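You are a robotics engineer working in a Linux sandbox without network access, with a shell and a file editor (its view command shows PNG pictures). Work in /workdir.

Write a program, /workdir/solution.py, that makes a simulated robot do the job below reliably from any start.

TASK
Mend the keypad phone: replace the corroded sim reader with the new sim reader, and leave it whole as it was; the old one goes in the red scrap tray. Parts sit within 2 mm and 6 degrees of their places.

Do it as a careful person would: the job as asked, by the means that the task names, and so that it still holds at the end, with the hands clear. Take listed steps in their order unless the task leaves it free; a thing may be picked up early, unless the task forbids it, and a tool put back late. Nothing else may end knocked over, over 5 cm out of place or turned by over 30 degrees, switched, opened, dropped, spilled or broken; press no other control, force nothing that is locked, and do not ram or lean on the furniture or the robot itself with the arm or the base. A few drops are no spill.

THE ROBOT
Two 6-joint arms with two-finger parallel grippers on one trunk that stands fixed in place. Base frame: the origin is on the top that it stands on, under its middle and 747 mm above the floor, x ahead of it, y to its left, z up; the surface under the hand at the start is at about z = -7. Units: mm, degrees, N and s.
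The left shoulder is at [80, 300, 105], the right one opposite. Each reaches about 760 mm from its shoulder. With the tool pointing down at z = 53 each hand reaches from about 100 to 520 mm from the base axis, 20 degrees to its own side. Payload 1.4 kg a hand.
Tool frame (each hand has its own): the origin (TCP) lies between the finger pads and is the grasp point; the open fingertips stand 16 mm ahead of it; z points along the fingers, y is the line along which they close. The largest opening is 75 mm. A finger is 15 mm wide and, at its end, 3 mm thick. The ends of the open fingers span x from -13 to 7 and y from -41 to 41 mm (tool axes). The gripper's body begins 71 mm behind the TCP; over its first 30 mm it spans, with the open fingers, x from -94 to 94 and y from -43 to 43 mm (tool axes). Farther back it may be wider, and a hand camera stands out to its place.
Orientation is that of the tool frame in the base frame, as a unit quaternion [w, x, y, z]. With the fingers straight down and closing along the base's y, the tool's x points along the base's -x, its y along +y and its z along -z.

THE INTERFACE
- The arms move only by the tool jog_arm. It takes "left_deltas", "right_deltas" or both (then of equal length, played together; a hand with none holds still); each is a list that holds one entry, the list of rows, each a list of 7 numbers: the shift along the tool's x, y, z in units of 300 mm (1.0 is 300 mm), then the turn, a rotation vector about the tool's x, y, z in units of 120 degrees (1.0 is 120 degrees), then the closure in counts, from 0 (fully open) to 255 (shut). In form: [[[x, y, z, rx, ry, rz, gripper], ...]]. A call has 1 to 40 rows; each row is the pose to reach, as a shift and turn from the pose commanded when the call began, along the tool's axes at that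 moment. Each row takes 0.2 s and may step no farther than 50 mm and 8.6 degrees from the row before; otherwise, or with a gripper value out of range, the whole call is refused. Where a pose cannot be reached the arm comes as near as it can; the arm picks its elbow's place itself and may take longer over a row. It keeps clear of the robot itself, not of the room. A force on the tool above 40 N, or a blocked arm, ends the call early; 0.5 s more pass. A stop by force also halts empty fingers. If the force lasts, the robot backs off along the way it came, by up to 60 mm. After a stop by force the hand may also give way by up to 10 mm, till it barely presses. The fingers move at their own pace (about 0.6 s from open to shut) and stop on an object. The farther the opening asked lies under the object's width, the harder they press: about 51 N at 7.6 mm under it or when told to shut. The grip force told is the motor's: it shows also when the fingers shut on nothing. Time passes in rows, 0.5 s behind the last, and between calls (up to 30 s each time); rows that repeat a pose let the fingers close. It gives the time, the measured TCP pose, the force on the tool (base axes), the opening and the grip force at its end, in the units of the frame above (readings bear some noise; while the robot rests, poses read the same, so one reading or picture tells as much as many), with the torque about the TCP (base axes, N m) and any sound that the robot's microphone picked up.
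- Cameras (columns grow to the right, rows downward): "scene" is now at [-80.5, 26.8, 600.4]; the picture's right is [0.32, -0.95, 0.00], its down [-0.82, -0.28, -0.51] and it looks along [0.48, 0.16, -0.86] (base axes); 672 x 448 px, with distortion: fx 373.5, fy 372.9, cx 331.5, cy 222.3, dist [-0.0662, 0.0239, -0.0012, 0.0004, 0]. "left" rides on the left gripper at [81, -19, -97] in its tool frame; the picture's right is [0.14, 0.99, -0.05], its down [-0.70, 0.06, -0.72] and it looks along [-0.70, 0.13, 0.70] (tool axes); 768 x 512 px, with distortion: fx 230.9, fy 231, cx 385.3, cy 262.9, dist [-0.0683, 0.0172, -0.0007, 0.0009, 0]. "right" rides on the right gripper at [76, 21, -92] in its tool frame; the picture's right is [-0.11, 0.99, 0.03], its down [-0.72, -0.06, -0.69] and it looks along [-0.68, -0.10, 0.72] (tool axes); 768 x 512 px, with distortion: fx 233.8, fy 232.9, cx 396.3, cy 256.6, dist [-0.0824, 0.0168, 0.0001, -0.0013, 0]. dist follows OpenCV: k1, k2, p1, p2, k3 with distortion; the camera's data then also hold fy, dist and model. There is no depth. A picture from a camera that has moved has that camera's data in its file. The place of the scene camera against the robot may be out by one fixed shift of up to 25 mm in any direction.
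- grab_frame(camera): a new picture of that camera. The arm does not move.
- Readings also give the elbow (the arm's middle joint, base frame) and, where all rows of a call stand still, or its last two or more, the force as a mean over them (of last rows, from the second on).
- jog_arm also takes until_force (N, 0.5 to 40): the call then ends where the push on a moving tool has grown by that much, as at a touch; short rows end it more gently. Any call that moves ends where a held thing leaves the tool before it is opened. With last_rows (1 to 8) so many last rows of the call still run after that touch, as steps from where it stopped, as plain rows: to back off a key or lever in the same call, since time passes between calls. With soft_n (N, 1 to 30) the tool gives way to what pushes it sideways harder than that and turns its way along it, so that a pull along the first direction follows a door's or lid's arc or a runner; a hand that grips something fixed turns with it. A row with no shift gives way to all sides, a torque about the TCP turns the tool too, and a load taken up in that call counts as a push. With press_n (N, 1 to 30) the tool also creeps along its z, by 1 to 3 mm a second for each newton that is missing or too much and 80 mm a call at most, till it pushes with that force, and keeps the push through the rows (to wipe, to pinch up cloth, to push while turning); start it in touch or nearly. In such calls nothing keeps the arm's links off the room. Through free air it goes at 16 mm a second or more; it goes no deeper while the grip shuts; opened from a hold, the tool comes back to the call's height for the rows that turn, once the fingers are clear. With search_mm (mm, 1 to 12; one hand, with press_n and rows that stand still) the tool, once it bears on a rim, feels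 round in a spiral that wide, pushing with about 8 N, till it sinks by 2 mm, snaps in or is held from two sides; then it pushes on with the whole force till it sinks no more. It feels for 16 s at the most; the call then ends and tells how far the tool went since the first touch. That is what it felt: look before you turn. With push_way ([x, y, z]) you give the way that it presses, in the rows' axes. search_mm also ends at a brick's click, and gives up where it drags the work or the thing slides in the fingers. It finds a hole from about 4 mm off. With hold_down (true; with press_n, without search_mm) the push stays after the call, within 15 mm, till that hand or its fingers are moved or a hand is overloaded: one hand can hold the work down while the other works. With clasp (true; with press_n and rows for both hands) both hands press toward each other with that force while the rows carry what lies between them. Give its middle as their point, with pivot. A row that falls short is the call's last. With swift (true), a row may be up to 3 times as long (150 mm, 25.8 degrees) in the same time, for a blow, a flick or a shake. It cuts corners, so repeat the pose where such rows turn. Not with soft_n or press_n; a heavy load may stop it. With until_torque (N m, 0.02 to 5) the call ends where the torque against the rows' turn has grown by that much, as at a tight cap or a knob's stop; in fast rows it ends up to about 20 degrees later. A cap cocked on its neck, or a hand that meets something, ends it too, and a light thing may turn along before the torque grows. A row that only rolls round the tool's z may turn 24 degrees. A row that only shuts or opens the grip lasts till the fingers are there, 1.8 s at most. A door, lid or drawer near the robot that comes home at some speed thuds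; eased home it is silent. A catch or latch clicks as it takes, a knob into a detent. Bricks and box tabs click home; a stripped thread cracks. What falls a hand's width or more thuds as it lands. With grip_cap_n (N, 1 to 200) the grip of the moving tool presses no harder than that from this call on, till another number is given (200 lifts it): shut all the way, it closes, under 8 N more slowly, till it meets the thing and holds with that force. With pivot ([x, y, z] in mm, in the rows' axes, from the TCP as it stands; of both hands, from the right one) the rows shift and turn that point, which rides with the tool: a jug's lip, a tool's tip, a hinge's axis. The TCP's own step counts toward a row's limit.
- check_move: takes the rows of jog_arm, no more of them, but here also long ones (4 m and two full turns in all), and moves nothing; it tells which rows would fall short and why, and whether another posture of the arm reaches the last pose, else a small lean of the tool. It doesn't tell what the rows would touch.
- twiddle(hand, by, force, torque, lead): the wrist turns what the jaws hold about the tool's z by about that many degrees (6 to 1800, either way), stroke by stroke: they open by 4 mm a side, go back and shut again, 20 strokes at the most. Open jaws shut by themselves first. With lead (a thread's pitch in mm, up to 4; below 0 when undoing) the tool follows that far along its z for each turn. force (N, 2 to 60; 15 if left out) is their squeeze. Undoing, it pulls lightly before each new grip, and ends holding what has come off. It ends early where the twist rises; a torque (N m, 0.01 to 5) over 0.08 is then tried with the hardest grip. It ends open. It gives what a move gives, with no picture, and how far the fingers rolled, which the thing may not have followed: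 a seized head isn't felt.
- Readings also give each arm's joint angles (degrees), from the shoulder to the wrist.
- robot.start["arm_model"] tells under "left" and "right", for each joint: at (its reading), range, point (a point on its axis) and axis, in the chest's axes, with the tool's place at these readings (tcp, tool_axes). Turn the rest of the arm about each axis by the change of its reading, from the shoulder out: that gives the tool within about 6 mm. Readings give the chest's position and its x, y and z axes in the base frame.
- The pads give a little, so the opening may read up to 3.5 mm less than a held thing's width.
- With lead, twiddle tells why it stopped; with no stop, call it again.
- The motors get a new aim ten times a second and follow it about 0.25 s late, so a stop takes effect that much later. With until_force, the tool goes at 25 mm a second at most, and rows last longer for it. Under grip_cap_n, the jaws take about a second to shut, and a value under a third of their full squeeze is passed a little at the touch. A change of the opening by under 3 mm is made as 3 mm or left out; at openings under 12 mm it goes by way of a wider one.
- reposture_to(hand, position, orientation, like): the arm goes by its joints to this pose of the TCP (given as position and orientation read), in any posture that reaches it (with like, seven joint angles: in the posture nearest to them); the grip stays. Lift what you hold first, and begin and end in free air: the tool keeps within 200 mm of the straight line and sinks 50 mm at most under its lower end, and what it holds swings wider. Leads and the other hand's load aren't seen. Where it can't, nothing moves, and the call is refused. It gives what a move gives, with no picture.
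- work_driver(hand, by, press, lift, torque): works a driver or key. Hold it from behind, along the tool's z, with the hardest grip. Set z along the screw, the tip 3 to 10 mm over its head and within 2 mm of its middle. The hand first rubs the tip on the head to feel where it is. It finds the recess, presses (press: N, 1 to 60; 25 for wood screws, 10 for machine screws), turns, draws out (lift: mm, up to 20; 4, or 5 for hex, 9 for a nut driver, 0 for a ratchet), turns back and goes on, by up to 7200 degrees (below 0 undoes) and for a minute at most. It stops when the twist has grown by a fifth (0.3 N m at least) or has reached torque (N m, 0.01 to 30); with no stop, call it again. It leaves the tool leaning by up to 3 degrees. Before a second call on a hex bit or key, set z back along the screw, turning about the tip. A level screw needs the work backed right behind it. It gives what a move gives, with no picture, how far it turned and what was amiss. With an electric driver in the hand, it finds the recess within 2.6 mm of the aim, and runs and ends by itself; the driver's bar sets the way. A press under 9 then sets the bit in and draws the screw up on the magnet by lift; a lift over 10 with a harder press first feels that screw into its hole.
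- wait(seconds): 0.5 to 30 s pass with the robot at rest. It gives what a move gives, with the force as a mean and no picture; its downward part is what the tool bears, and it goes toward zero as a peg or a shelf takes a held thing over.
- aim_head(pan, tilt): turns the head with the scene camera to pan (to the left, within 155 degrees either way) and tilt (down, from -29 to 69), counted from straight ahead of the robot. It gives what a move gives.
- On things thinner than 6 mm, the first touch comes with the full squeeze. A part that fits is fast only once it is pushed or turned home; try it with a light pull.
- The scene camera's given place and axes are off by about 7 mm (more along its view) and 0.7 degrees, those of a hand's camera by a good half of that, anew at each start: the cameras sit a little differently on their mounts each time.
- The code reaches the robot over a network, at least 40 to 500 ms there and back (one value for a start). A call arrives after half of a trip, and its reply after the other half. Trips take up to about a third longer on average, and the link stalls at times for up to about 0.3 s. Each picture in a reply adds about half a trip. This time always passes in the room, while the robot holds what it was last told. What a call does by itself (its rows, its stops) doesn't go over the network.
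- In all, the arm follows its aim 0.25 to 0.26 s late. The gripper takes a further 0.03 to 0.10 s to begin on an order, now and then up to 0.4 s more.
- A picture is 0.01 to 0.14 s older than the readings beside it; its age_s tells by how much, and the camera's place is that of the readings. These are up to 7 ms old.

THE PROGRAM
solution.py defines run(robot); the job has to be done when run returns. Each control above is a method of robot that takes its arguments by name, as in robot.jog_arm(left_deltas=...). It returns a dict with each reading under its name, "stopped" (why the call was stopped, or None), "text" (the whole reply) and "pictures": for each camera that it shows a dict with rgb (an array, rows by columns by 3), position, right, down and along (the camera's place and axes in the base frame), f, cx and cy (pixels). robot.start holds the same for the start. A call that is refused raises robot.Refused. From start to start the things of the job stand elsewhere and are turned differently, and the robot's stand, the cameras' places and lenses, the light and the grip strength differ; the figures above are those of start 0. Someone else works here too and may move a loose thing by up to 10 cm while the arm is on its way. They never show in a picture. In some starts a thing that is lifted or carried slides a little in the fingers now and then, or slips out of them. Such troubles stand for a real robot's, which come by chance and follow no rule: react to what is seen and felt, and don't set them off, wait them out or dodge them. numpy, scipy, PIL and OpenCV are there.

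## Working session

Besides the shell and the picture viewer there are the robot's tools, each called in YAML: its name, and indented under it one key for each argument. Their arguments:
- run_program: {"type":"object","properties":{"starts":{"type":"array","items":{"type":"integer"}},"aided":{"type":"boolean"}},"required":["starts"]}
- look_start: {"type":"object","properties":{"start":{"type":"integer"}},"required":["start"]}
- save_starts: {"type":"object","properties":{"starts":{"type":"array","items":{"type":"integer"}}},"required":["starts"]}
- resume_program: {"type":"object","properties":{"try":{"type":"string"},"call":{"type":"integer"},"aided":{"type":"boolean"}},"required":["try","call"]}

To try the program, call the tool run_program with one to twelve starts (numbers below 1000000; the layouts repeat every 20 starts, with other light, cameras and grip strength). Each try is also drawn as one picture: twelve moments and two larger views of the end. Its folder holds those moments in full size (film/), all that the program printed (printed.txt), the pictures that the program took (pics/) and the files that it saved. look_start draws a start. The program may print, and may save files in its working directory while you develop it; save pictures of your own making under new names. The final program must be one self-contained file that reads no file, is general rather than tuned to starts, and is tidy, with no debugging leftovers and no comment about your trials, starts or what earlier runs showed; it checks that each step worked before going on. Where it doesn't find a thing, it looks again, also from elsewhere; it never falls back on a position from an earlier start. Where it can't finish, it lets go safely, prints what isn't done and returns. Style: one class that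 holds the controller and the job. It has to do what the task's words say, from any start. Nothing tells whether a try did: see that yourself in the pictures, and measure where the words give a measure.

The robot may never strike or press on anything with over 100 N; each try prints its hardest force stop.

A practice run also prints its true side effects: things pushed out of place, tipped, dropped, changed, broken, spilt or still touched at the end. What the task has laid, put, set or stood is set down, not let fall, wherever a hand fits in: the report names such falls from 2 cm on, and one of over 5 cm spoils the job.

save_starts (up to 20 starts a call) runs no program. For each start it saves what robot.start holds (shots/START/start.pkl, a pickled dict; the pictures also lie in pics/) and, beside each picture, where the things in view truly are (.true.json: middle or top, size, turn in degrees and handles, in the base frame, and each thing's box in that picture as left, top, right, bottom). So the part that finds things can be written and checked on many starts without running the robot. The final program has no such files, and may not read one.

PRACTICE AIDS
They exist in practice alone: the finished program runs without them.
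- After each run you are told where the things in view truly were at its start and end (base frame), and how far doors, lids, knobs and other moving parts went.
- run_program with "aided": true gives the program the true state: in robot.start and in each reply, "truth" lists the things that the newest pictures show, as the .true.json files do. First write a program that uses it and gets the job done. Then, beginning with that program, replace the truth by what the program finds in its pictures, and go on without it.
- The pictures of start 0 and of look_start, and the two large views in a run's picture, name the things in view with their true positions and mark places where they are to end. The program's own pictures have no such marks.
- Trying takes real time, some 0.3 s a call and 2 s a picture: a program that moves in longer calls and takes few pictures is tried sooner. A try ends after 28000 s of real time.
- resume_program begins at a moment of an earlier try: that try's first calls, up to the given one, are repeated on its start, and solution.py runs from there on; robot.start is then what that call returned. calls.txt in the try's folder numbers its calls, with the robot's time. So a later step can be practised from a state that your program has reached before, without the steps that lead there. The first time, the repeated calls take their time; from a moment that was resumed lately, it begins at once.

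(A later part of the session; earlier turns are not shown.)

View /workdir/v/a.png

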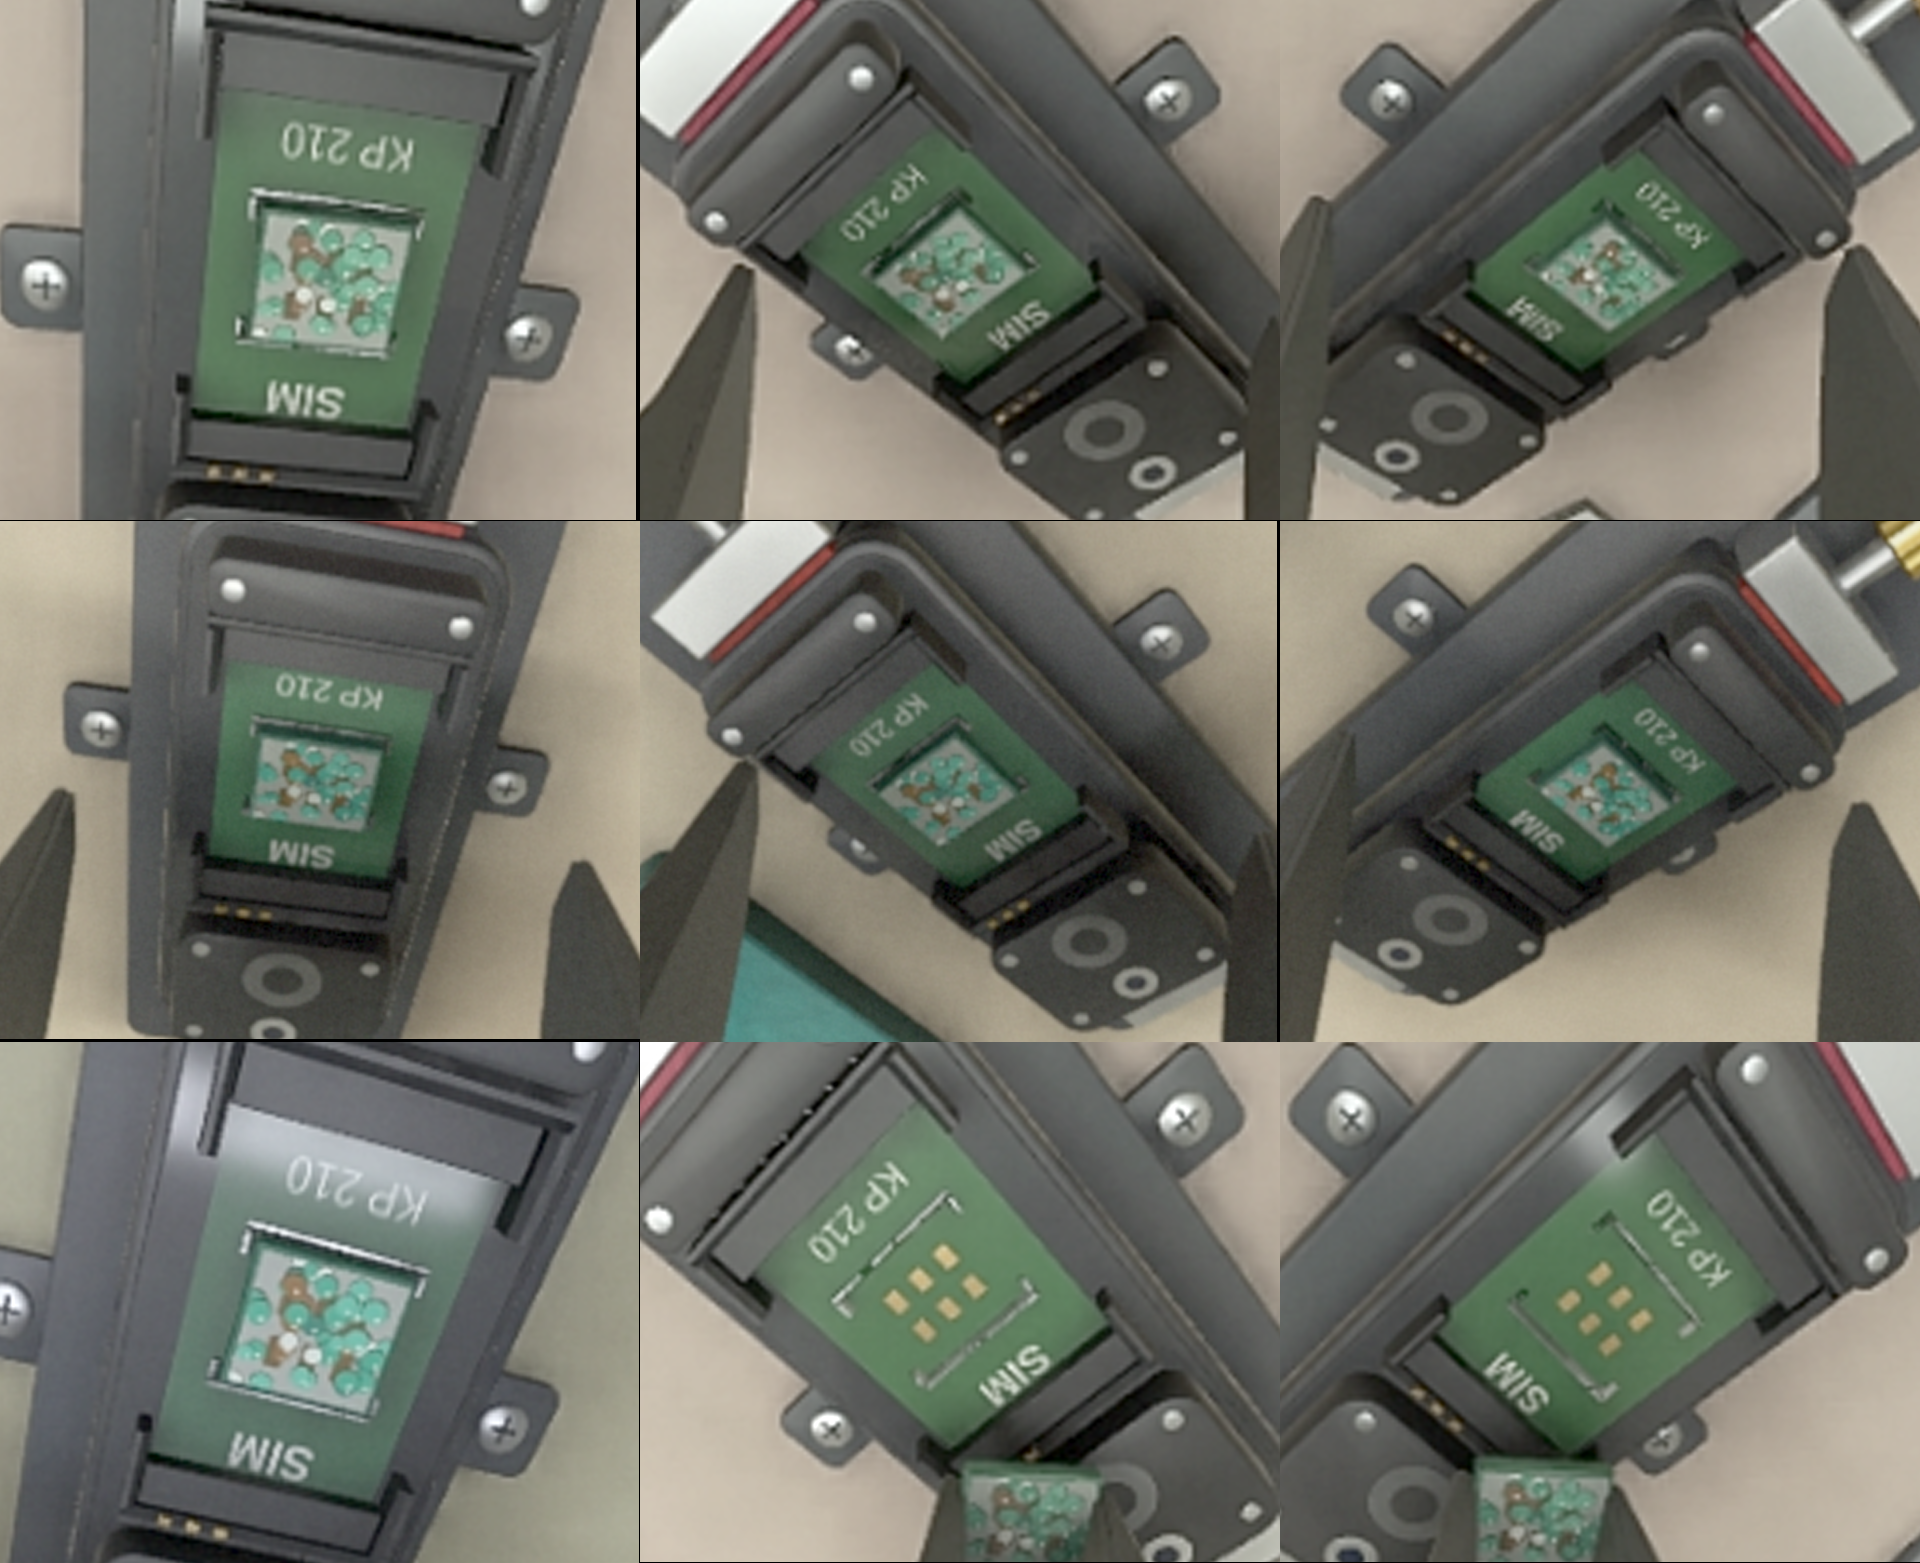

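```bash
cd /workdir && ls -la . src dev runs && wc -l src/*.py dev/*.py
```

```text
.:
total 72
drwxr-xr-x  9 agent agent  4096 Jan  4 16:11 .
drwxr-xr-x 22 root  root   4096 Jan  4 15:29 ..
drwxr-xr-x  2 agent agent  4096 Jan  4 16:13 dev
drwxr-xr-x  2 agent agent  4096 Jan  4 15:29 pics
drwxr-xr-x 15 agent agent  4096 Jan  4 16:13 runs
drwxr-xr-x 21 agent agent  4096 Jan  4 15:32 shots
-rw-r--r--  1 agent agent 31536 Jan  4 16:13 solution.py
drwxr-xr-x  2 agent agent  4096 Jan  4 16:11 src
drwxr-xr-x  3 agent agent  4096 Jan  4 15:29 start0
drwxr-xr-x  2 agent agent  4096 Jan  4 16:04 v

dev:
total 104
drwxr-xr-x 2 agent agent 4096 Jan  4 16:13 .
drwxr-xr-x 9 agent agent 4096 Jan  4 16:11 ..
-rw-r--r-- 1 agent agent 4869 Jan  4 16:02 ba1.py
-rw-r--r-- 1 agent agent 2469 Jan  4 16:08 base.py
-rw-r--r-- 1 agent agent 1431 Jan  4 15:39 e1.py
-rw-r--r-- 1 agent agent 1249 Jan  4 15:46 e2.py
-rw-r--r-- 1 agent agent 1327 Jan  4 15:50 e3.py
-rw-r--r-- 1 agent agent  734 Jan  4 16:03 e4.py
-rw-r--r-- 1 agent agent 3990 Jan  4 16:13 e5.py
-rw-r--r-- 1 agent agent 2173 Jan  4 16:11 e5r.py
-rw-r--r-- 1 agent agent 1663 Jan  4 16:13 e6r.py
-rw-r--r-- 1 agent agent 3482 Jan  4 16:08 fing.py
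-rw-r--r-- 1 agent agent 1101 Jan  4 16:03 kc.py
-rw-r--r-- 1 agent agent 1810 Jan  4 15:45 kin.py
-rw-r--r-- 1 agent agent 1603 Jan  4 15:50 kin_body.py
-rw-r--r-- 1 agent agent  791 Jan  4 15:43 mont.py
-rw-r--r-- 1 agent agent 2499 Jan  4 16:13 off.py
-rw-r--r-- 1 agent agent 1113 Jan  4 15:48 plot.py
-rw-r--r-- 1 agent agent  587 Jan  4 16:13 steps.py
-rw-r--r-- 1 agent agent 1073 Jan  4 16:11 trial.py
-rw-r--r-- 1 agent agent 2042 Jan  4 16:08 true0.pkl
-rw-r--r-- 1 agent agent 2042 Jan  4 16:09 true6.pkl
-rw-r--r-- 1 agent agent 2042 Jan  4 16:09 true9.pkl
-rw-r--r-- 1 agent agent 5983 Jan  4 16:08 vis.py

runs:
total 60
drwxr-xr-x 15 agent agent 4096 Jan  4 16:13 .
drwxr-xr-x  9 agent agent 4096 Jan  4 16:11 ..
drwxr-xr-x  3 agent agent 4096 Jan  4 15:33 002_start1
drwxr-xr-x  4 agent agent 4096 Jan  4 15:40 003_start0
drwxr-xr-x  4 agent agent 4096 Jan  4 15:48 004_start0
drwxr-xr-x  4 agent agent 4096 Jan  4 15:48 004_start6
drwxr-xr-x  4 agent agent 4096 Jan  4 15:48 004_start9
drwxr-xr-x  4 agent agent 4096 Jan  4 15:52 005_start0
drwxr-xr-x  4 agent agent 4096 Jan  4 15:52 005_start6
drwxr-xr-x  4 agent agent 4096 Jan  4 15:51 005_start9
drwxr-xr-x  4 agent agent 4096 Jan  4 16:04 006_start0
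drwxr-xr-x  4 agent agent 4096 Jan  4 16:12 007_start0
drwxr-xr-x  4 agent agent 4096 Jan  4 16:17 008_start0
drwxr-xr-x  4 agent agent 4096 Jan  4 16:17 008_start6
drwxr-xr-x  4 agent agent 4096 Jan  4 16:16 008_start9

src:
total 44
drwxr-xr-x 2 agent agent 4096 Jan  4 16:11 .
drwxr-xr-x 9 agent agent 4096 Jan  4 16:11 ..
-rw-r--r-- 1 agent agent 2038 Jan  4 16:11 a_geom.py
-rw-r--r-- 1 agent agent 3231 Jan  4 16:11 b_shapes.py
-rw-r--r-- 1 agent agent 8346 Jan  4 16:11 c_vision.py
-rw-r--r-- 1 agent agent 8525 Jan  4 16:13 d_arm.py
-rw-r--r-- 1 agent agent 2670 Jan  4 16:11 e_see.py
   65 src/a_geom.py
   66 src/b_shapes.py
  165 src/c_vision.py
  179 src/d_arm.py
   50 src/e_see.py
   65 dev/ba1.py
   43 dev/base.py
   24 dev/e1.py
   20 dev/e2.py
   27 dev/e3.py
   13 dev/e4.py
   61 dev/e5.py
   30 dev/e5r.py
   23 dev/e6r.py
   54 dev/fing.py
   21 dev/kc.py
   36 dev/kin.py
   32 dev/kin_body.py
   14 dev/mont.py
   40 dev/off.py
   15 dev/plot.py
   10 dev/steps.py
   23 dev/trial.py
  100 dev/vis.py
 1176 total
```

```bash
cd /workdir && cat src/a_geom.py src/b_shapes.py src/c_vision.py
```

```text
"""Replace the corroded sim reader of a keypad phone.

One arm takes off the cover and the battery, lays the old reader in the scrap tray, and fits the new
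reader, the battery and the cover. Outlines of the parts are fitted to the hand camera's pictures to
steer the fingers and to check each step. Units: mm, degrees, N. Poses are 4 x 4 matrices.
"""
from collections import namedtuple
from itertools import product
from types import SimpleNamespace

import cv2
import numpy as np
from scipy.ndimage import gaussian_filter1d
from scipy.optimize import least_squares
from scipy.spatial.transform import Rotation

inv, norm = np.linalg.inv, np.linalg.norm


# ---------------------------------------------------------------- geometry

def frame(axes, origin):
    matrix = np.eye(4)
    matrix[:3, :3], matrix[:3, 3] = axes, origin
    return matrix


def pose(x=0.0, y=0.0, z=0.0, rx=0.0, ry=0.0, rz=0.0):
    """The pose with this shift and rotation vector."""
    return frame(cv2.Rodrigues(np.radians([rx, ry, rz]))[0], (x, y, z))


def numbers(matrix):
    """The shift and rotation vector of a pose."""
    return np.r_[matrix[:3, 3], Rotation.from_matrix(matrix[:3, :3]).as_rotvec(degrees=True)]


def gap(start, goal):
    """The shift and turn from one pose to another, in the outer frame's axes."""
    return numbers(frame(goal[:3, :3] @ start[:3, :3].T, goal[:3, 3] - start[:3, 3]))


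def moved(matrix, step):
    """A pose shifted and turned about its own origin, in the outer frame's axes."""
    return frame(pose(*step)[:3, :3] @ matrix[:3, :3], matrix[:3, 3] + step[:3])


def apply(matrix, points):
    return np.asarray(points, float) @ matrix[:3, :3].T + matrix[:3, 3]


def heading(matrix):
    return np.degrees(np.arctan2(matrix[1, 0], matrix[0, 0]))


def unit(vectors):
    return vectors / (norm(vectors, axis=-1, keepdims=True) + 1e-12)


def span(reach, step):
    """Steps from -reach to reach, zero among them."""
    count = int(np.ceil(reach / step))
    return np.arange(-count, count + 1) * float(step)


# ---------------------------------------------------------------- shapes

# A thing is a list of upright slabs with rounded corners: middle, half length, half width, corner
# radius, foot, top, and the shade that sets it off from what is round it (None: it only hides
# others). x runs along the phone toward its lens. Sizes are nominal; their scale is measured.
Slab = namedtuple("Slab", "x y half_x half_y radius foot top shade")

SHAPES = {
    "vice": [Slab(0, 0, 84.8, 33.8, 6, 0, 7.8, "dark"), Slab(0, 0, 7.9, 47.4, 2, 0, 2.1, "dark"),
             Slab(0, 0, 66, 16, 1, 8, 25, None), Slab(-74, 0, 11, 6, 1, 10, 23, None),
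             Slab(0, 0, 54.8, 23.8, 9, 8, 26.5, None), Slab(0, 0, 52, 21, 8, 26.5, 37, None)],
    "cover": [Slab(0, 0, 54.8, 23.8, 9.3, 0, 12, "teal")],
}
COVER_SEAT = 26.2

# The hand's frame: origin between the fingertips, x away from its camera, z up along the fingers.
TOOL_TO_HAND = pose(z=16, ry=180)
# Cross sections of a finger: height, least x, greatest x, thickness.
FINGER = [(0, -6.2, 5.2, 2.9), (20, -6.4, 23, 6.3), (45, -7, 55, 20), (76, -7, 75, 40)]
FULL_OPENING = 75.0
JOINTS = [0, 1, 3, 4, 5, 6]
JOINT_SLACK = np.array([0.5, 1.0, 0.9, 0.55, 0.6, 0.6])
JOINT_SCATTER = np.array([0.11, 0.16, 0.16, 0.12, 0.1, 0.13])
JOINT_STIFFNESS = np.array([80.0, 80.0, 80.0, 40.0, 15.0, 15.0])


def slab_distance(slab, points):
    """Signed distance from a slab's outline, seen from above."""
    corner = (np.abs(points[..., :2] - (slab.x, slab.y))
              - (slab.half_x - slab.radius, slab.half_y - slab.radius))
    return norm(np.maximum(corner, 0), axis=-1) + np.minimum(corner.max(-1), 0) - slab.radius


def slab_outline(slab, eye):
    """Points of a slab's silhouette as seen from the eye, and their outward normals."""
    core = np.array([slab.half_x, slab.half_y]) - slab.radius
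    spacing = np.clip(np.sqrt(slab.half_x * slab.half_y) / 9, 0.9, 3.0)

    def shares(length):
        count = int(round(length / spacing))
        return (np.arange(count) + 0.5) / max(count, 1)

    rim = [((2 * t - 1, s), (0, s)) for s in (-1, 1) for t in shares(2 * core[0])]
    rim += [((s, 2 * t - 1), (s, 0)) for s in (-1, 1) for t in shares(2 * core[1])]
    rim += [((sx, sy), (sx * np.cos(a), sy * np.sin(a))) for sx, sy in product((-1, 1), repeat=2)
            for a in shares(slab.radius * np.pi / 2) * np.pi / 2]
    places, normals = np.array(rim, float).transpose(1, 0, 2)
    points = (slab.x, slab.y) + places * core + slab.radius * normals
    facing = ((eye[:2] - points) * normals).sum(1) > 0
    return (np.c_[points, np.where(facing, slab.foot, slab.top)],
            np.c_[normals, np.zeros(len(normals))])


def hidden_by(slab, points, eye, margin):
    """Which points the slab hides from the eye."""
    heights = np.linspace(slab.foot, slab.top, 4)[:, None]
    share = (heights - points[:, 2]) / (eye[2] - points[:, 2])
    crossings = points + (eye - points) * share[..., None]
    return ((share > 1e-3) & (slab_distance(slab, crossings) < margin)).any(0)


def finger_corners(opening, side, sections):
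    return np.array([(x, side * (opening / 2 + y), z)
                     for z, back, front, thick in sections for x in (back, front) for y in (0, thick)])


# ---------------------------------------------------------------- pictures

Edges = namedtuple("Edges", "points normals tangents shades")
SHADES = ["light", "dark", "teal", "red", "blue", "gold"]
LUMA = np.array([0.3, 0.59, 0.11], np.float32)


def make_view(picture):
    """A picture with its lens, its camera's pose and one layer for each shade."""
    rgb = np.asarray(picture["rgb"], np.float32)
    red, green, blue = np.log(rgb + 20).transpose(2, 0, 1)
    light = np.log(rgb @ LUMA + 20)
    layers = [light, -light, (green + blue) / 2 - red, red - green, blue - red, red - blue]
    axes = Rotation.from_matrix(np.array([picture[k] for k in ("right", "down", "along")]).T)
    return SimpleNamespace(
        rgb=rgb, linear=(rgb / 255) ** 2.2, size=np.array(rgb.shape[1::-1]),
        layers=np.array([cv2.GaussianBlur(layer, (0, 0), 0.7) for layer in layers]),
        focal=np.array([picture["f"], picture.get("fy", picture["f"])]),
        centre=np.array([picture["cx"], picture["cy"]]),
        dist=np.array(picture.get("dist", np.zeros(5)), float),
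        camera=frame(axes.as_matrix(), picture["position"]), blocked=np.zeros(rgb.shape[:2], np.uint8))


def project(view, points):
    """Pixels of points that are given in the camera's frame."""
    depth = np.maximum(points[..., 2], 1.0)
    x, y = points[..., 0] / depth, points[..., 1] / depth
    k1, k2, p1, p2, k3 = view.dist
    r = np.minimum(x * x + y * y, 5.0)
    gain = 1 + r * (k1 + r * (k2 + r * k3))
    return view.centre + view.focal * np.stack([x * gain + 2 * p1 * x * y + p2 * (r + 2 * x * x),
                                                y * gain + p1 * (r + 2 * y * y) + 2 * p2 * x * y], -1)


def on_level(view, pixels, height):
    """Where the pixels' rays meet a level plane."""
    ideal = cv2.undistortPointsIter(((pixels - view.centre) / view.focal).reshape(-1, 1, 2), np.eye(3),
                                    view.dist, None, None, (cv2.TERM_CRITERIA_COUNT, 20, 0))
    rays = np.c_[ideal[:, 0], np.ones(len(ideal))] @ view.camera[:3, :3].T
    eye = view.camera[:3, 3]
    return eye + rays * (height - eye[2]) / np.minimum(rays[:, 2:], -0.05)


def cells(view, pixels):
    """Row and column of the nearest pixels."""
    index = np.clip(np.rint(pixels), 0, view.size - 1).astype(int)
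    return index[..., 1], index[..., 0]


def in_sight(view, pixels):
    return ((pixels > 3) & (pixels < view.size - 4)).all(-1) & (view.blocked[cells(view, pixels)] == 0)


def sample(image, pixels):
    flat = pixels.reshape(len(pixels), -1, 2).astype(np.float32)
    values = cv2.remap(image, flat, None, cv2.INTER_CUBIC, borderMode=cv2.BORDER_REPLICATE)
    return values.reshape(pixels.shape[:-1] + image.shape[2:])


def subset(edges, chosen):
    return Edges(*(field[chosen] for field in edges))


def edge_pixels(view, edges, place):
    """Where the edges of a thing at this place fall in the picture, and their normals there."""
    to_camera = inv(view.camera) @ place
    pixels = project(view, apply(to_camera, edges.points))
    along = unit(project(view, apply(to_camera, edges.points + 0.2 * edges.tangents)) - pixels)
    outward = project(view, apply(to_camera, edges.points + 0.2 * edges.normals)) - pixels
    normals = along[:, ::-1] * (1, -1)
    return pixels, normals * np.sign((normals * outward).sum(1, keepdims=True))


def measure_edges(view, edges, place, reach):
    """Search across each expected edge: the pixels found, their normals and their weights."""
    pixels, normals = edge_pixels(view, edges, place)
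    steps = span(reach + 3, 0.25)
    strips = (pixels[:, None, None] + normals[:, None, None] * steps[:, None, None]
              + (normals[:, ::-1] * (1, -1))[:, None, None] * np.array([[-0.7], [0], [0.7]]))
    shade = np.zeros(strips.shape[:2])
    for index in np.unique(edges.shades):
        chosen = edges.shades == index
        shade[chosen] = sample(view.layers[index], strips[chosen]).mean(2)
    fall = -4 * gaussian_filter1d(shade, 1.5, axis=1, order=1) * (np.abs(steps) <= reach)
    rough = steps[(fall * (1 - 0.4 * np.abs(steps) / reach)).argmax(1)]
    change = gaussian_filter1d(sample(view.linear, strips).mean(2), 2, axis=1, order=1)
    slope = np.select([edges.shades[:, None] == 0, edges.shades[:, None] == 1],
                      [-change @ LUMA, change @ LUMA], norm(change, axis=2))
    peak = np.where(np.abs(steps - rough[:, None]) <= 1.5, slope, -1).argmax(1)
    before, top, after = (slope[np.arange(len(peak)), np.clip(peak + k, 0, len(steps) - 1)] for k in (-1, 0, 1))
    offset = steps[peak] + 0.25 * np.clip(0.5 * (before - after) / (before - 2 * top + after - 1e-12), -1, 1)
    valid = (top >= before) & (top >= after) & in_sight(view, pixels)
    return pixels + normals * offset[:, None], normals, valid * np.clip((fall.max(1) - 0.012) / 0.03, 0, 1)


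def fit_edges(view, edges, place, freedom, reaches=(4, 2.5, 1.5), prior=None):
    """Refine a thing's place from its edges. Freedom is the spread of the prior place in the thing's
    own axes. Gives the place and the share of the edges that were found on it."""
    if len(edges.points) < 8:
        return place, 0.0
    prior = place if prior is None else prior
    firmness = 1 / np.maximum(freedom, 1e-3) ** 2
    to_camera = inv(view.camera)
    nudges = [pose(*step) for step in np.eye(6) * 0.01]
    for reach in reaches:
        found, normals, weights = measure_edges(view, edges, place, reach)

        def misses(trial):
            return ((project(view, apply(to_camera @ trial, edges.points)) - found) * normals).sum(1)

        for width in (0.8, 0.5, 0.3, 0.25):
            miss = misses(place)
            slopes = np.array([misses(place @ nudge) - miss for nudge in nudges]) / 0.01
            trust = 4 * weights / (1 + (miss / (width * reach)) ** 2) ** 2
            step = np.linalg.solve((slopes * trust) @ slopes.T + np.diag(firmness),
                                   -(slopes * trust) @ miss - firmness * numbers(inv(prior) @ place))
            place = place @ pose(*step)
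    return place, float(np.mean((weights > 0.2) & (np.abs(misses(place)) < 0.8)))


def search_edges(view, edges, place, shifts, turns=(0,), width=1.5):
    """The best of the shifted and turned places for a thing's edges, and its score."""
    best = (place, -1.0)
    if len(edges.points) < 8:
        return best
    for turn in turns:
        turned = place @ pose(rz=turn)
        normals = edge_pixels(view, edges, turned)[1] * width
        offsets = shifts @ (inv(view.camera) @ place)[:3, :3].T
        pixels = project(view, apply(inv(view.camera) @ turned, edges.points) + offsets[:, None])
        contrast = (view.layers[(edges.shades, *cells(view, pixels - normals))]
                    - view.layers[(edges.shades, *cells(view, pixels + normals))])
        scores = (np.tanh(contrast / 0.2) * in_sight(view, pixels)).mean(1)
        if scores.max() > best[1]:
            best = (place @ pose(*shifts[scores.argmax()], rz=turn), float(scores.max()))
    return best


def level_shifts(reach, step):
    return np.array([(x, y, 0) for x, y in product(span(reach, step), repeat=2)])


def finger_edges(view, hand, opening):
    """The silhouette of the two fingertips."""
    rows = []
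    for side in (-1, 1):
        corners = finger_corners(opening, side, FINGER[:2])
        pixels = project(view, apply(inv(view.camera) @ hand, corners))
        hull = corners[cv2.convexHull(pixels.astype(np.float32), returnPoints=False).ravel()]
        for a, b in zip(hull, np.roll(hull, -1, axis=0)):
            if min(a[2], b[2]) == 0:
                for t in np.linspace(0.15, 0.85, 10) if norm(a - b) > 5 else np.linspace(0.35, 0.65, 5):
                    point = a + t * (b - a)
                    rows.append((point, unit(point - corners.mean(0)), unit(b - a), SHADES.index("dark")))
    return Edges(*map(np.array, zip(*rows)))


def finger_mask(view, hand, opening, margin):
    mask = np.zeros_like(view.blocked)
    for side, index in product((-1, 1), range(len(FINGER) - 1)):
        corners = apply(inv(view.camera) @ hand, finger_corners(opening, side, FINGER[index:index + 2]))
        cv2.fillConvexPoly(mask, cv2.convexHull(np.rint(project(view, corners)).astype(np.int32)), 1)
    return cv2.dilate(mask, cv2.getStructuringElement(cv2.MORPH_ELLIPSE, (2 * margin + 1,) * 2))
```

```bash
cd /workdir && cat src/d_arm.py src/e_see.py dev/trial.py
```

```text
# ---------------------------------------------------------------- the job

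class PhoneRepair:
    """The arm's controller, what is known of the bench, and the steps of the repair."""

    def __init__(self, robot):
        self.robot = robot
        self.reply = robot.start
        self.side = "left"
        self.bench = np.eye(4)
        self.offsets = np.zeros(6)
        self.scale = 1.0
        self.places = {}
        self.held = None
        self.in_hand = np.eye(4)
        self.closure = 0.0
        self.slack = JOINT_SLACK.copy()
        self.droop = np.zeros(6)
        self.command = self.read_hand(self.side)
        self.mount = inv(self.command) @ make_view(robot.start["pictures"][self.side]).camera
        self.joints = self.read_joints()
        self.aim = self.joints.copy()
        self.in_step = False

    # ------------------------------------------------------------ kinematics

    def read_hand(self, side):
        w, x, y, z = self.reply[side + "_orientation"]
        return frame(Rotation.from_quat([x, y, z, w]).as_matrix(), self.reply[side + "_position"]) @ TOOL_TO_HAND

    def read_joints(self):
        """The joint readings, sharpened by the finer reading of the tool's position."""
        joints = np.array(self.reply[self.side + "_joint angles"])[JOINTS]
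        hand, jacobian = self.forward(joints)
        miss = self.read_hand(self.side)[:3, 3] - hand[:3, 3]
        return joints + jacobian[:3].T @ np.linalg.solve(jacobian[:3] @ jacobian[:3].T + 3 * np.eye(3), miss)

    def forward(self, joints):
        """The hand's pose at these joint angles, and its change for one degree of each joint."""
        model = self.robot.start["arm_model"][self.side]
        chain = frame(np.array(self.robot.start["chest axes"]).T, self.robot.start["chest position"])
        axes, points = [], []
        for index, angle in zip(JOINTS, joints):
            axis, point = unit(np.array(model["axis"][index])), np.array(model["point"][index])
            axes.append(chain[:3, :3] @ axis)
            points.append(apply(chain, point))
            turn = cv2.Rodrigues(axis * np.radians(angle - model["at"][index]))[0]
            chain = chain @ frame(turn, point - turn @ point)
        left, _, right = np.linalg.svd(np.array(model["tool_axes"]).T)
        hand = chain @ frame(left @ right, model["tcp"]) @ TOOL_TO_HAND
        return hand, np.c_[np.radians(np.cross(axes, hand[:3, 3] - points)), axes].T

    def inverse(self, goal, joints):
        """Joint angles, clear of their ends, for a pose; and by how much they miss it."""
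        ends = np.array(self.robot.start["arm_model"][self.side]["range"])[JOINTS] + (3.5, -3.5)
        ends[2, 0] += 15
        weights = np.array([1, 1, 1, 3, 3, 3])
        for _ in range(40):
            hand, jacobian = self.forward(joints)
            miss, jacobian = gap(hand, goal) * weights, jacobian * weights[:, None]
            step = np.linalg.solve(jacobian.T @ jacobian + 0.01 * np.eye(6), jacobian.T @ miss)
            last, joints = joints, np.clip(joints + step / max(1, np.abs(step).max() / 15), *ends.T)
            if np.abs(joints - last).max() < 0.002:
                break
        return joints, norm(miss)

    def hand_at(self, joints):
        return self.bench @ self.forward(joints + self.offsets)[0]

    def joints_for(self, goal):
        """Joint readings that put the hand at a pose on the bench; None if it is out of reach."""
        joints = self.joints
        for _ in range(4):
            nominal = self.forward(joints)[0] @ inv(self.hand_at(joints)) @ goal
            joints, miss = self.inverse(nominal, joints)
            if miss > 40:
                break
        return joints if miss < 0.1 else None

    @property
    def hand(self):
        return self.hand_at(self.joints)

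    @property
    def opening(self):
        return self.reply[self.side + "_gripper_width"]

    # ------------------------------------------------------------ motion

    def jog(self, side, start, path, closure, **options):
        """Send a path of hand poses, cut into rows. Gives whether it was followed to its end."""
        rows, last = [], start
        for goal in path:
            step = gap(last, goal)
            count = int(max(norm(step[:3]) / 35, norm(step[3:]) / 7)) + 1
            rows += [moved(last, step * (k + 1) / count) for k in range(count)]
            last = goal
        for first in range(0, len(rows), 40):
            batch = rows[first:first + 40]
            deltas = [[*(numbers(TOOL_TO_HAND @ inv(start) @ row @ inv(TOOL_TO_HAND))
                         / np.repeat([300, 120], 3)).tolist(), float(closure)] for row in batch]
            self.reply = self.robot.jog_arm(**{side + "_deltas": [deltas]}, **options)
            if self.reply["stopped"] or "out of reach" in self.reply["text"]:
                return False
            start = batch[-1]
        return True

    def drive(self, aims, **options):
        """Command the working arm through these joint angles."""
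        path = [self.forward(aim)[0] for aim in aims]
        done = self.jog(self.side, self.command, path, self.closure, **options)
        self.joints = self.read_joints()
        self.aim = aims[-1] if done else self.joints + self.droop
        self.command = self.forward(self.aim)[0]
        self.in_step = self.in_step and done
        return done

    def feel_slack(self):
        """Rock the joints in free air to learn how far they trail the command, and where that lies."""
        swing = np.array([1, 1, -1, -1, 1, 1]) * (JOINT_SLACK + 1)
        middle, lags = self.aim, []
        for sign in (1, -1, 1, -1):
            self.drive([middle + sign * swing * share for share in (0.4, 0.8, 1)])
            lags.append(self.aim - self.joints)
        self.slack = np.abs(lags[0] - lags[1] + lags[2] - lags[3]) / 4
        self.aim = self.aim - np.mean(lags, axis=0)
        self.command = self.forward(self.aim)[0]
        self.droop = np.zeros(6)
        self.in_step = True

    def step_joints(self, change, rows=1):
        """Turn joints by small angles: each one that is to move is led by its slack, the rest are eased."""
        before, way = self.joints, np.sign(change)
        lead = before + self.droop + way * self.slack
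        done = self.drive([lead + change * (k + 1) / rows for k in range(rows)])
        short = before + change - self.joints
        self.droop += done * (way != 0) * np.clip(0.45 * short, -0.2, 0.2)
        return done

    def settle(self, goal, tolerance, tries=8):
        """Creep to a nearby pose, each time with those joints whose scatter costs least."""
        tolerance = np.array(tolerance, float)
        for left in range(tries, 0, -1):
            miss = gap(self.hand, goal) / tolerance
            if norm(miss) < 1.2:
                return
            jacobian = self.forward(self.joints)[1] / tolerance[:, None]
            options = []
            for used in list(product((0, 1), repeat=6))[1:]:
                change = np.linalg.lstsq(jacobian * used, miss, rcond=1e-6)[0] * used
                scatter = np.sum((jacobian * used * JOINT_SCATTER) ** 2)
                options.append((np.sum((jacobian @ change - miss) ** 2) + scatter / left, change))
            rows = 1 + int(norm((miss * tolerance)[:3]) / 5)
            if not self.step_joints(min(options, key=lambda option: option[0])[1], rows):
                return

    def glide(self, *goals, pace=25):
        """Move in straight lines through poses on the bench."""
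        aims, last, joints = [], self.hand, self.joints
        for goal in goals:
            step = gap(last, goal)
            count = int(max(norm(step[:3]) / pace, norm(step[3:]) / 6)) + 1
            shares = list(np.arange(1, count + 1) / count)
            if goal is goals[-1]:
                shares.insert(-1, 1 - 0.25 / count)
            for share in shares:
                ahead = self.joints_for(moved(last, step * share))
                if ahead is None:
                    raise RuntimeError("a pose is out of the arm's reach")
                aims.append(ahead + self.droop + self.slack * np.clip((ahead - joints) / 0.05, -1, 1))
                joints = ahead
            last = goal
        return self.drive(aims)

    def set_opening(self, opening, force=200):
        """Open or shut the fingers while the joints are eased."""
        self.closure = np.clip(255 * (1 - opening / FULL_OPENING), 0, 255)
        self.drive([self.joints + self.droop] * 3, grip_cap_n=force)

    # ------------------------------------------------------------ seeing

    def slabs(self, name):
        return [Slab(*(np.array(slab[:7]) * self.scale), slab.shade) for slab in SHAPES[name]]

    def edges(self, view, name, place, margin=1.5):
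        """The edges of a thing at this place that neither it nor another known thing hides."""
        eye, slabs, parts = apply(inv(place), view.camera[:3, 3]), self.slabs(name), []
        for slab in slabs:
            if slab.shade:
                points, normals = slab_outline(slab, eye)
                clear = np.ones(len(points), bool)
                for other in slabs:
                    if other is not slab and other.top > other.foot:
                        clear &= ~hidden_by(other, points, eye, 1.0)
                parts.append(subset(Edges(points, normals, np.cross(normals, (0, 0, 1)),
                                          np.full(len(points), SHADES.index(slab.shade))), clear))
        edges = Edges(*map(np.concatenate, zip(*parts)))
        clear = in_sight(view, edge_pixels(view, edges, place)[0])
        for other, where in self.places.items():
            if other != name and other != "vice":
                points, eye = apply(inv(where) @ place, edges.points), apply(inv(where), view.camera[:3, 3])
                clear &= ~hidden_by(self.slabs(other)[0], points, eye, margin)
        return subset(edges, clear)

    def snap(self):
        """A picture of the hand's camera, placed by the joint readings."""
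        view = make_view(self.robot.grab_frame(camera=self.side)["pictures"][self.side])
        view.camera, view.joints = self.hand @ self.mount, self.joints
        view.blocked = finger_mask(view, self.hand, self.opening, 3)
        if self.held:
            self.places[self.held] = self.hand @ self.in_hand
        return view

    def calibrate_mount(self, view):
        """Find the fingertips in a picture; that tells how the camera sits on the hand."""
        view.blocked[:] = 0
        hand = self.hand
        sight = unit(self.mount[:3, 3])
        axes = np.array([(0, 1, 0), np.cross(sight, (0, 1, 0)), sight])
        shifts = np.array(list(product(span(10, 0.8), span(10, 0.8), span(15, 3)))) @ axes
        seen = search_edges(view, finger_edges(view, hand, self.opening), hand, shifts)[0]
        seen, share = fit_edges(view, finger_edges(view, seen, self.opening), seen,
                                np.array([9, 9, 9, 0.25, 0.1, 0.25]))
        if share > 0.8:
            self.mount = inv(seen) @ view.camera
            view.camera = hand @ self.mount
        view.blocked = finger_mask(view, hand, self.opening, 3)
        return share



import pickle, time
np.set_printoptions(precision=2, suppress=True, linewidth=200)


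class Tap:
    def __init__(s, robot):
        s.r = robot; s.start = robot.start; s.Refused = robot.Refused; s.log = [('start', robot.start)]; s.truth = {}; s.tag = ''; s.job = None; s.see(robot.start)
    def see(s, rep):
        for t in rep.get('truth') or []: s.truth[t['name']] = t
    def __getattr__(s, name):
        def call(**kw):
            rep = getattr(s.r, name)(**kw); s.see(rep); r = dict(rep); r['call'] = name
            if s.job is not None:
                r['state'] = pickle.dumps({k: v for k, v in vars(s.job).items() if k not in ('robot', 'reply', 'shapes', 'scene')})
            s.log.append((s.tag, r))
            x = [l for l in rep['text'].split('\n') if not l.startswith(('left_', 'right_', 'left joints', 'right joints', 'chest', 'head', 'time', 'taken'))]
            if x or rep['stopped']: print('  !', len(s.log) - 1, rep['stopped'], x)
            return rep
        return call
    def save(s):
        pickle.dump(s.log, open('log.pkl', 'wb'))
```

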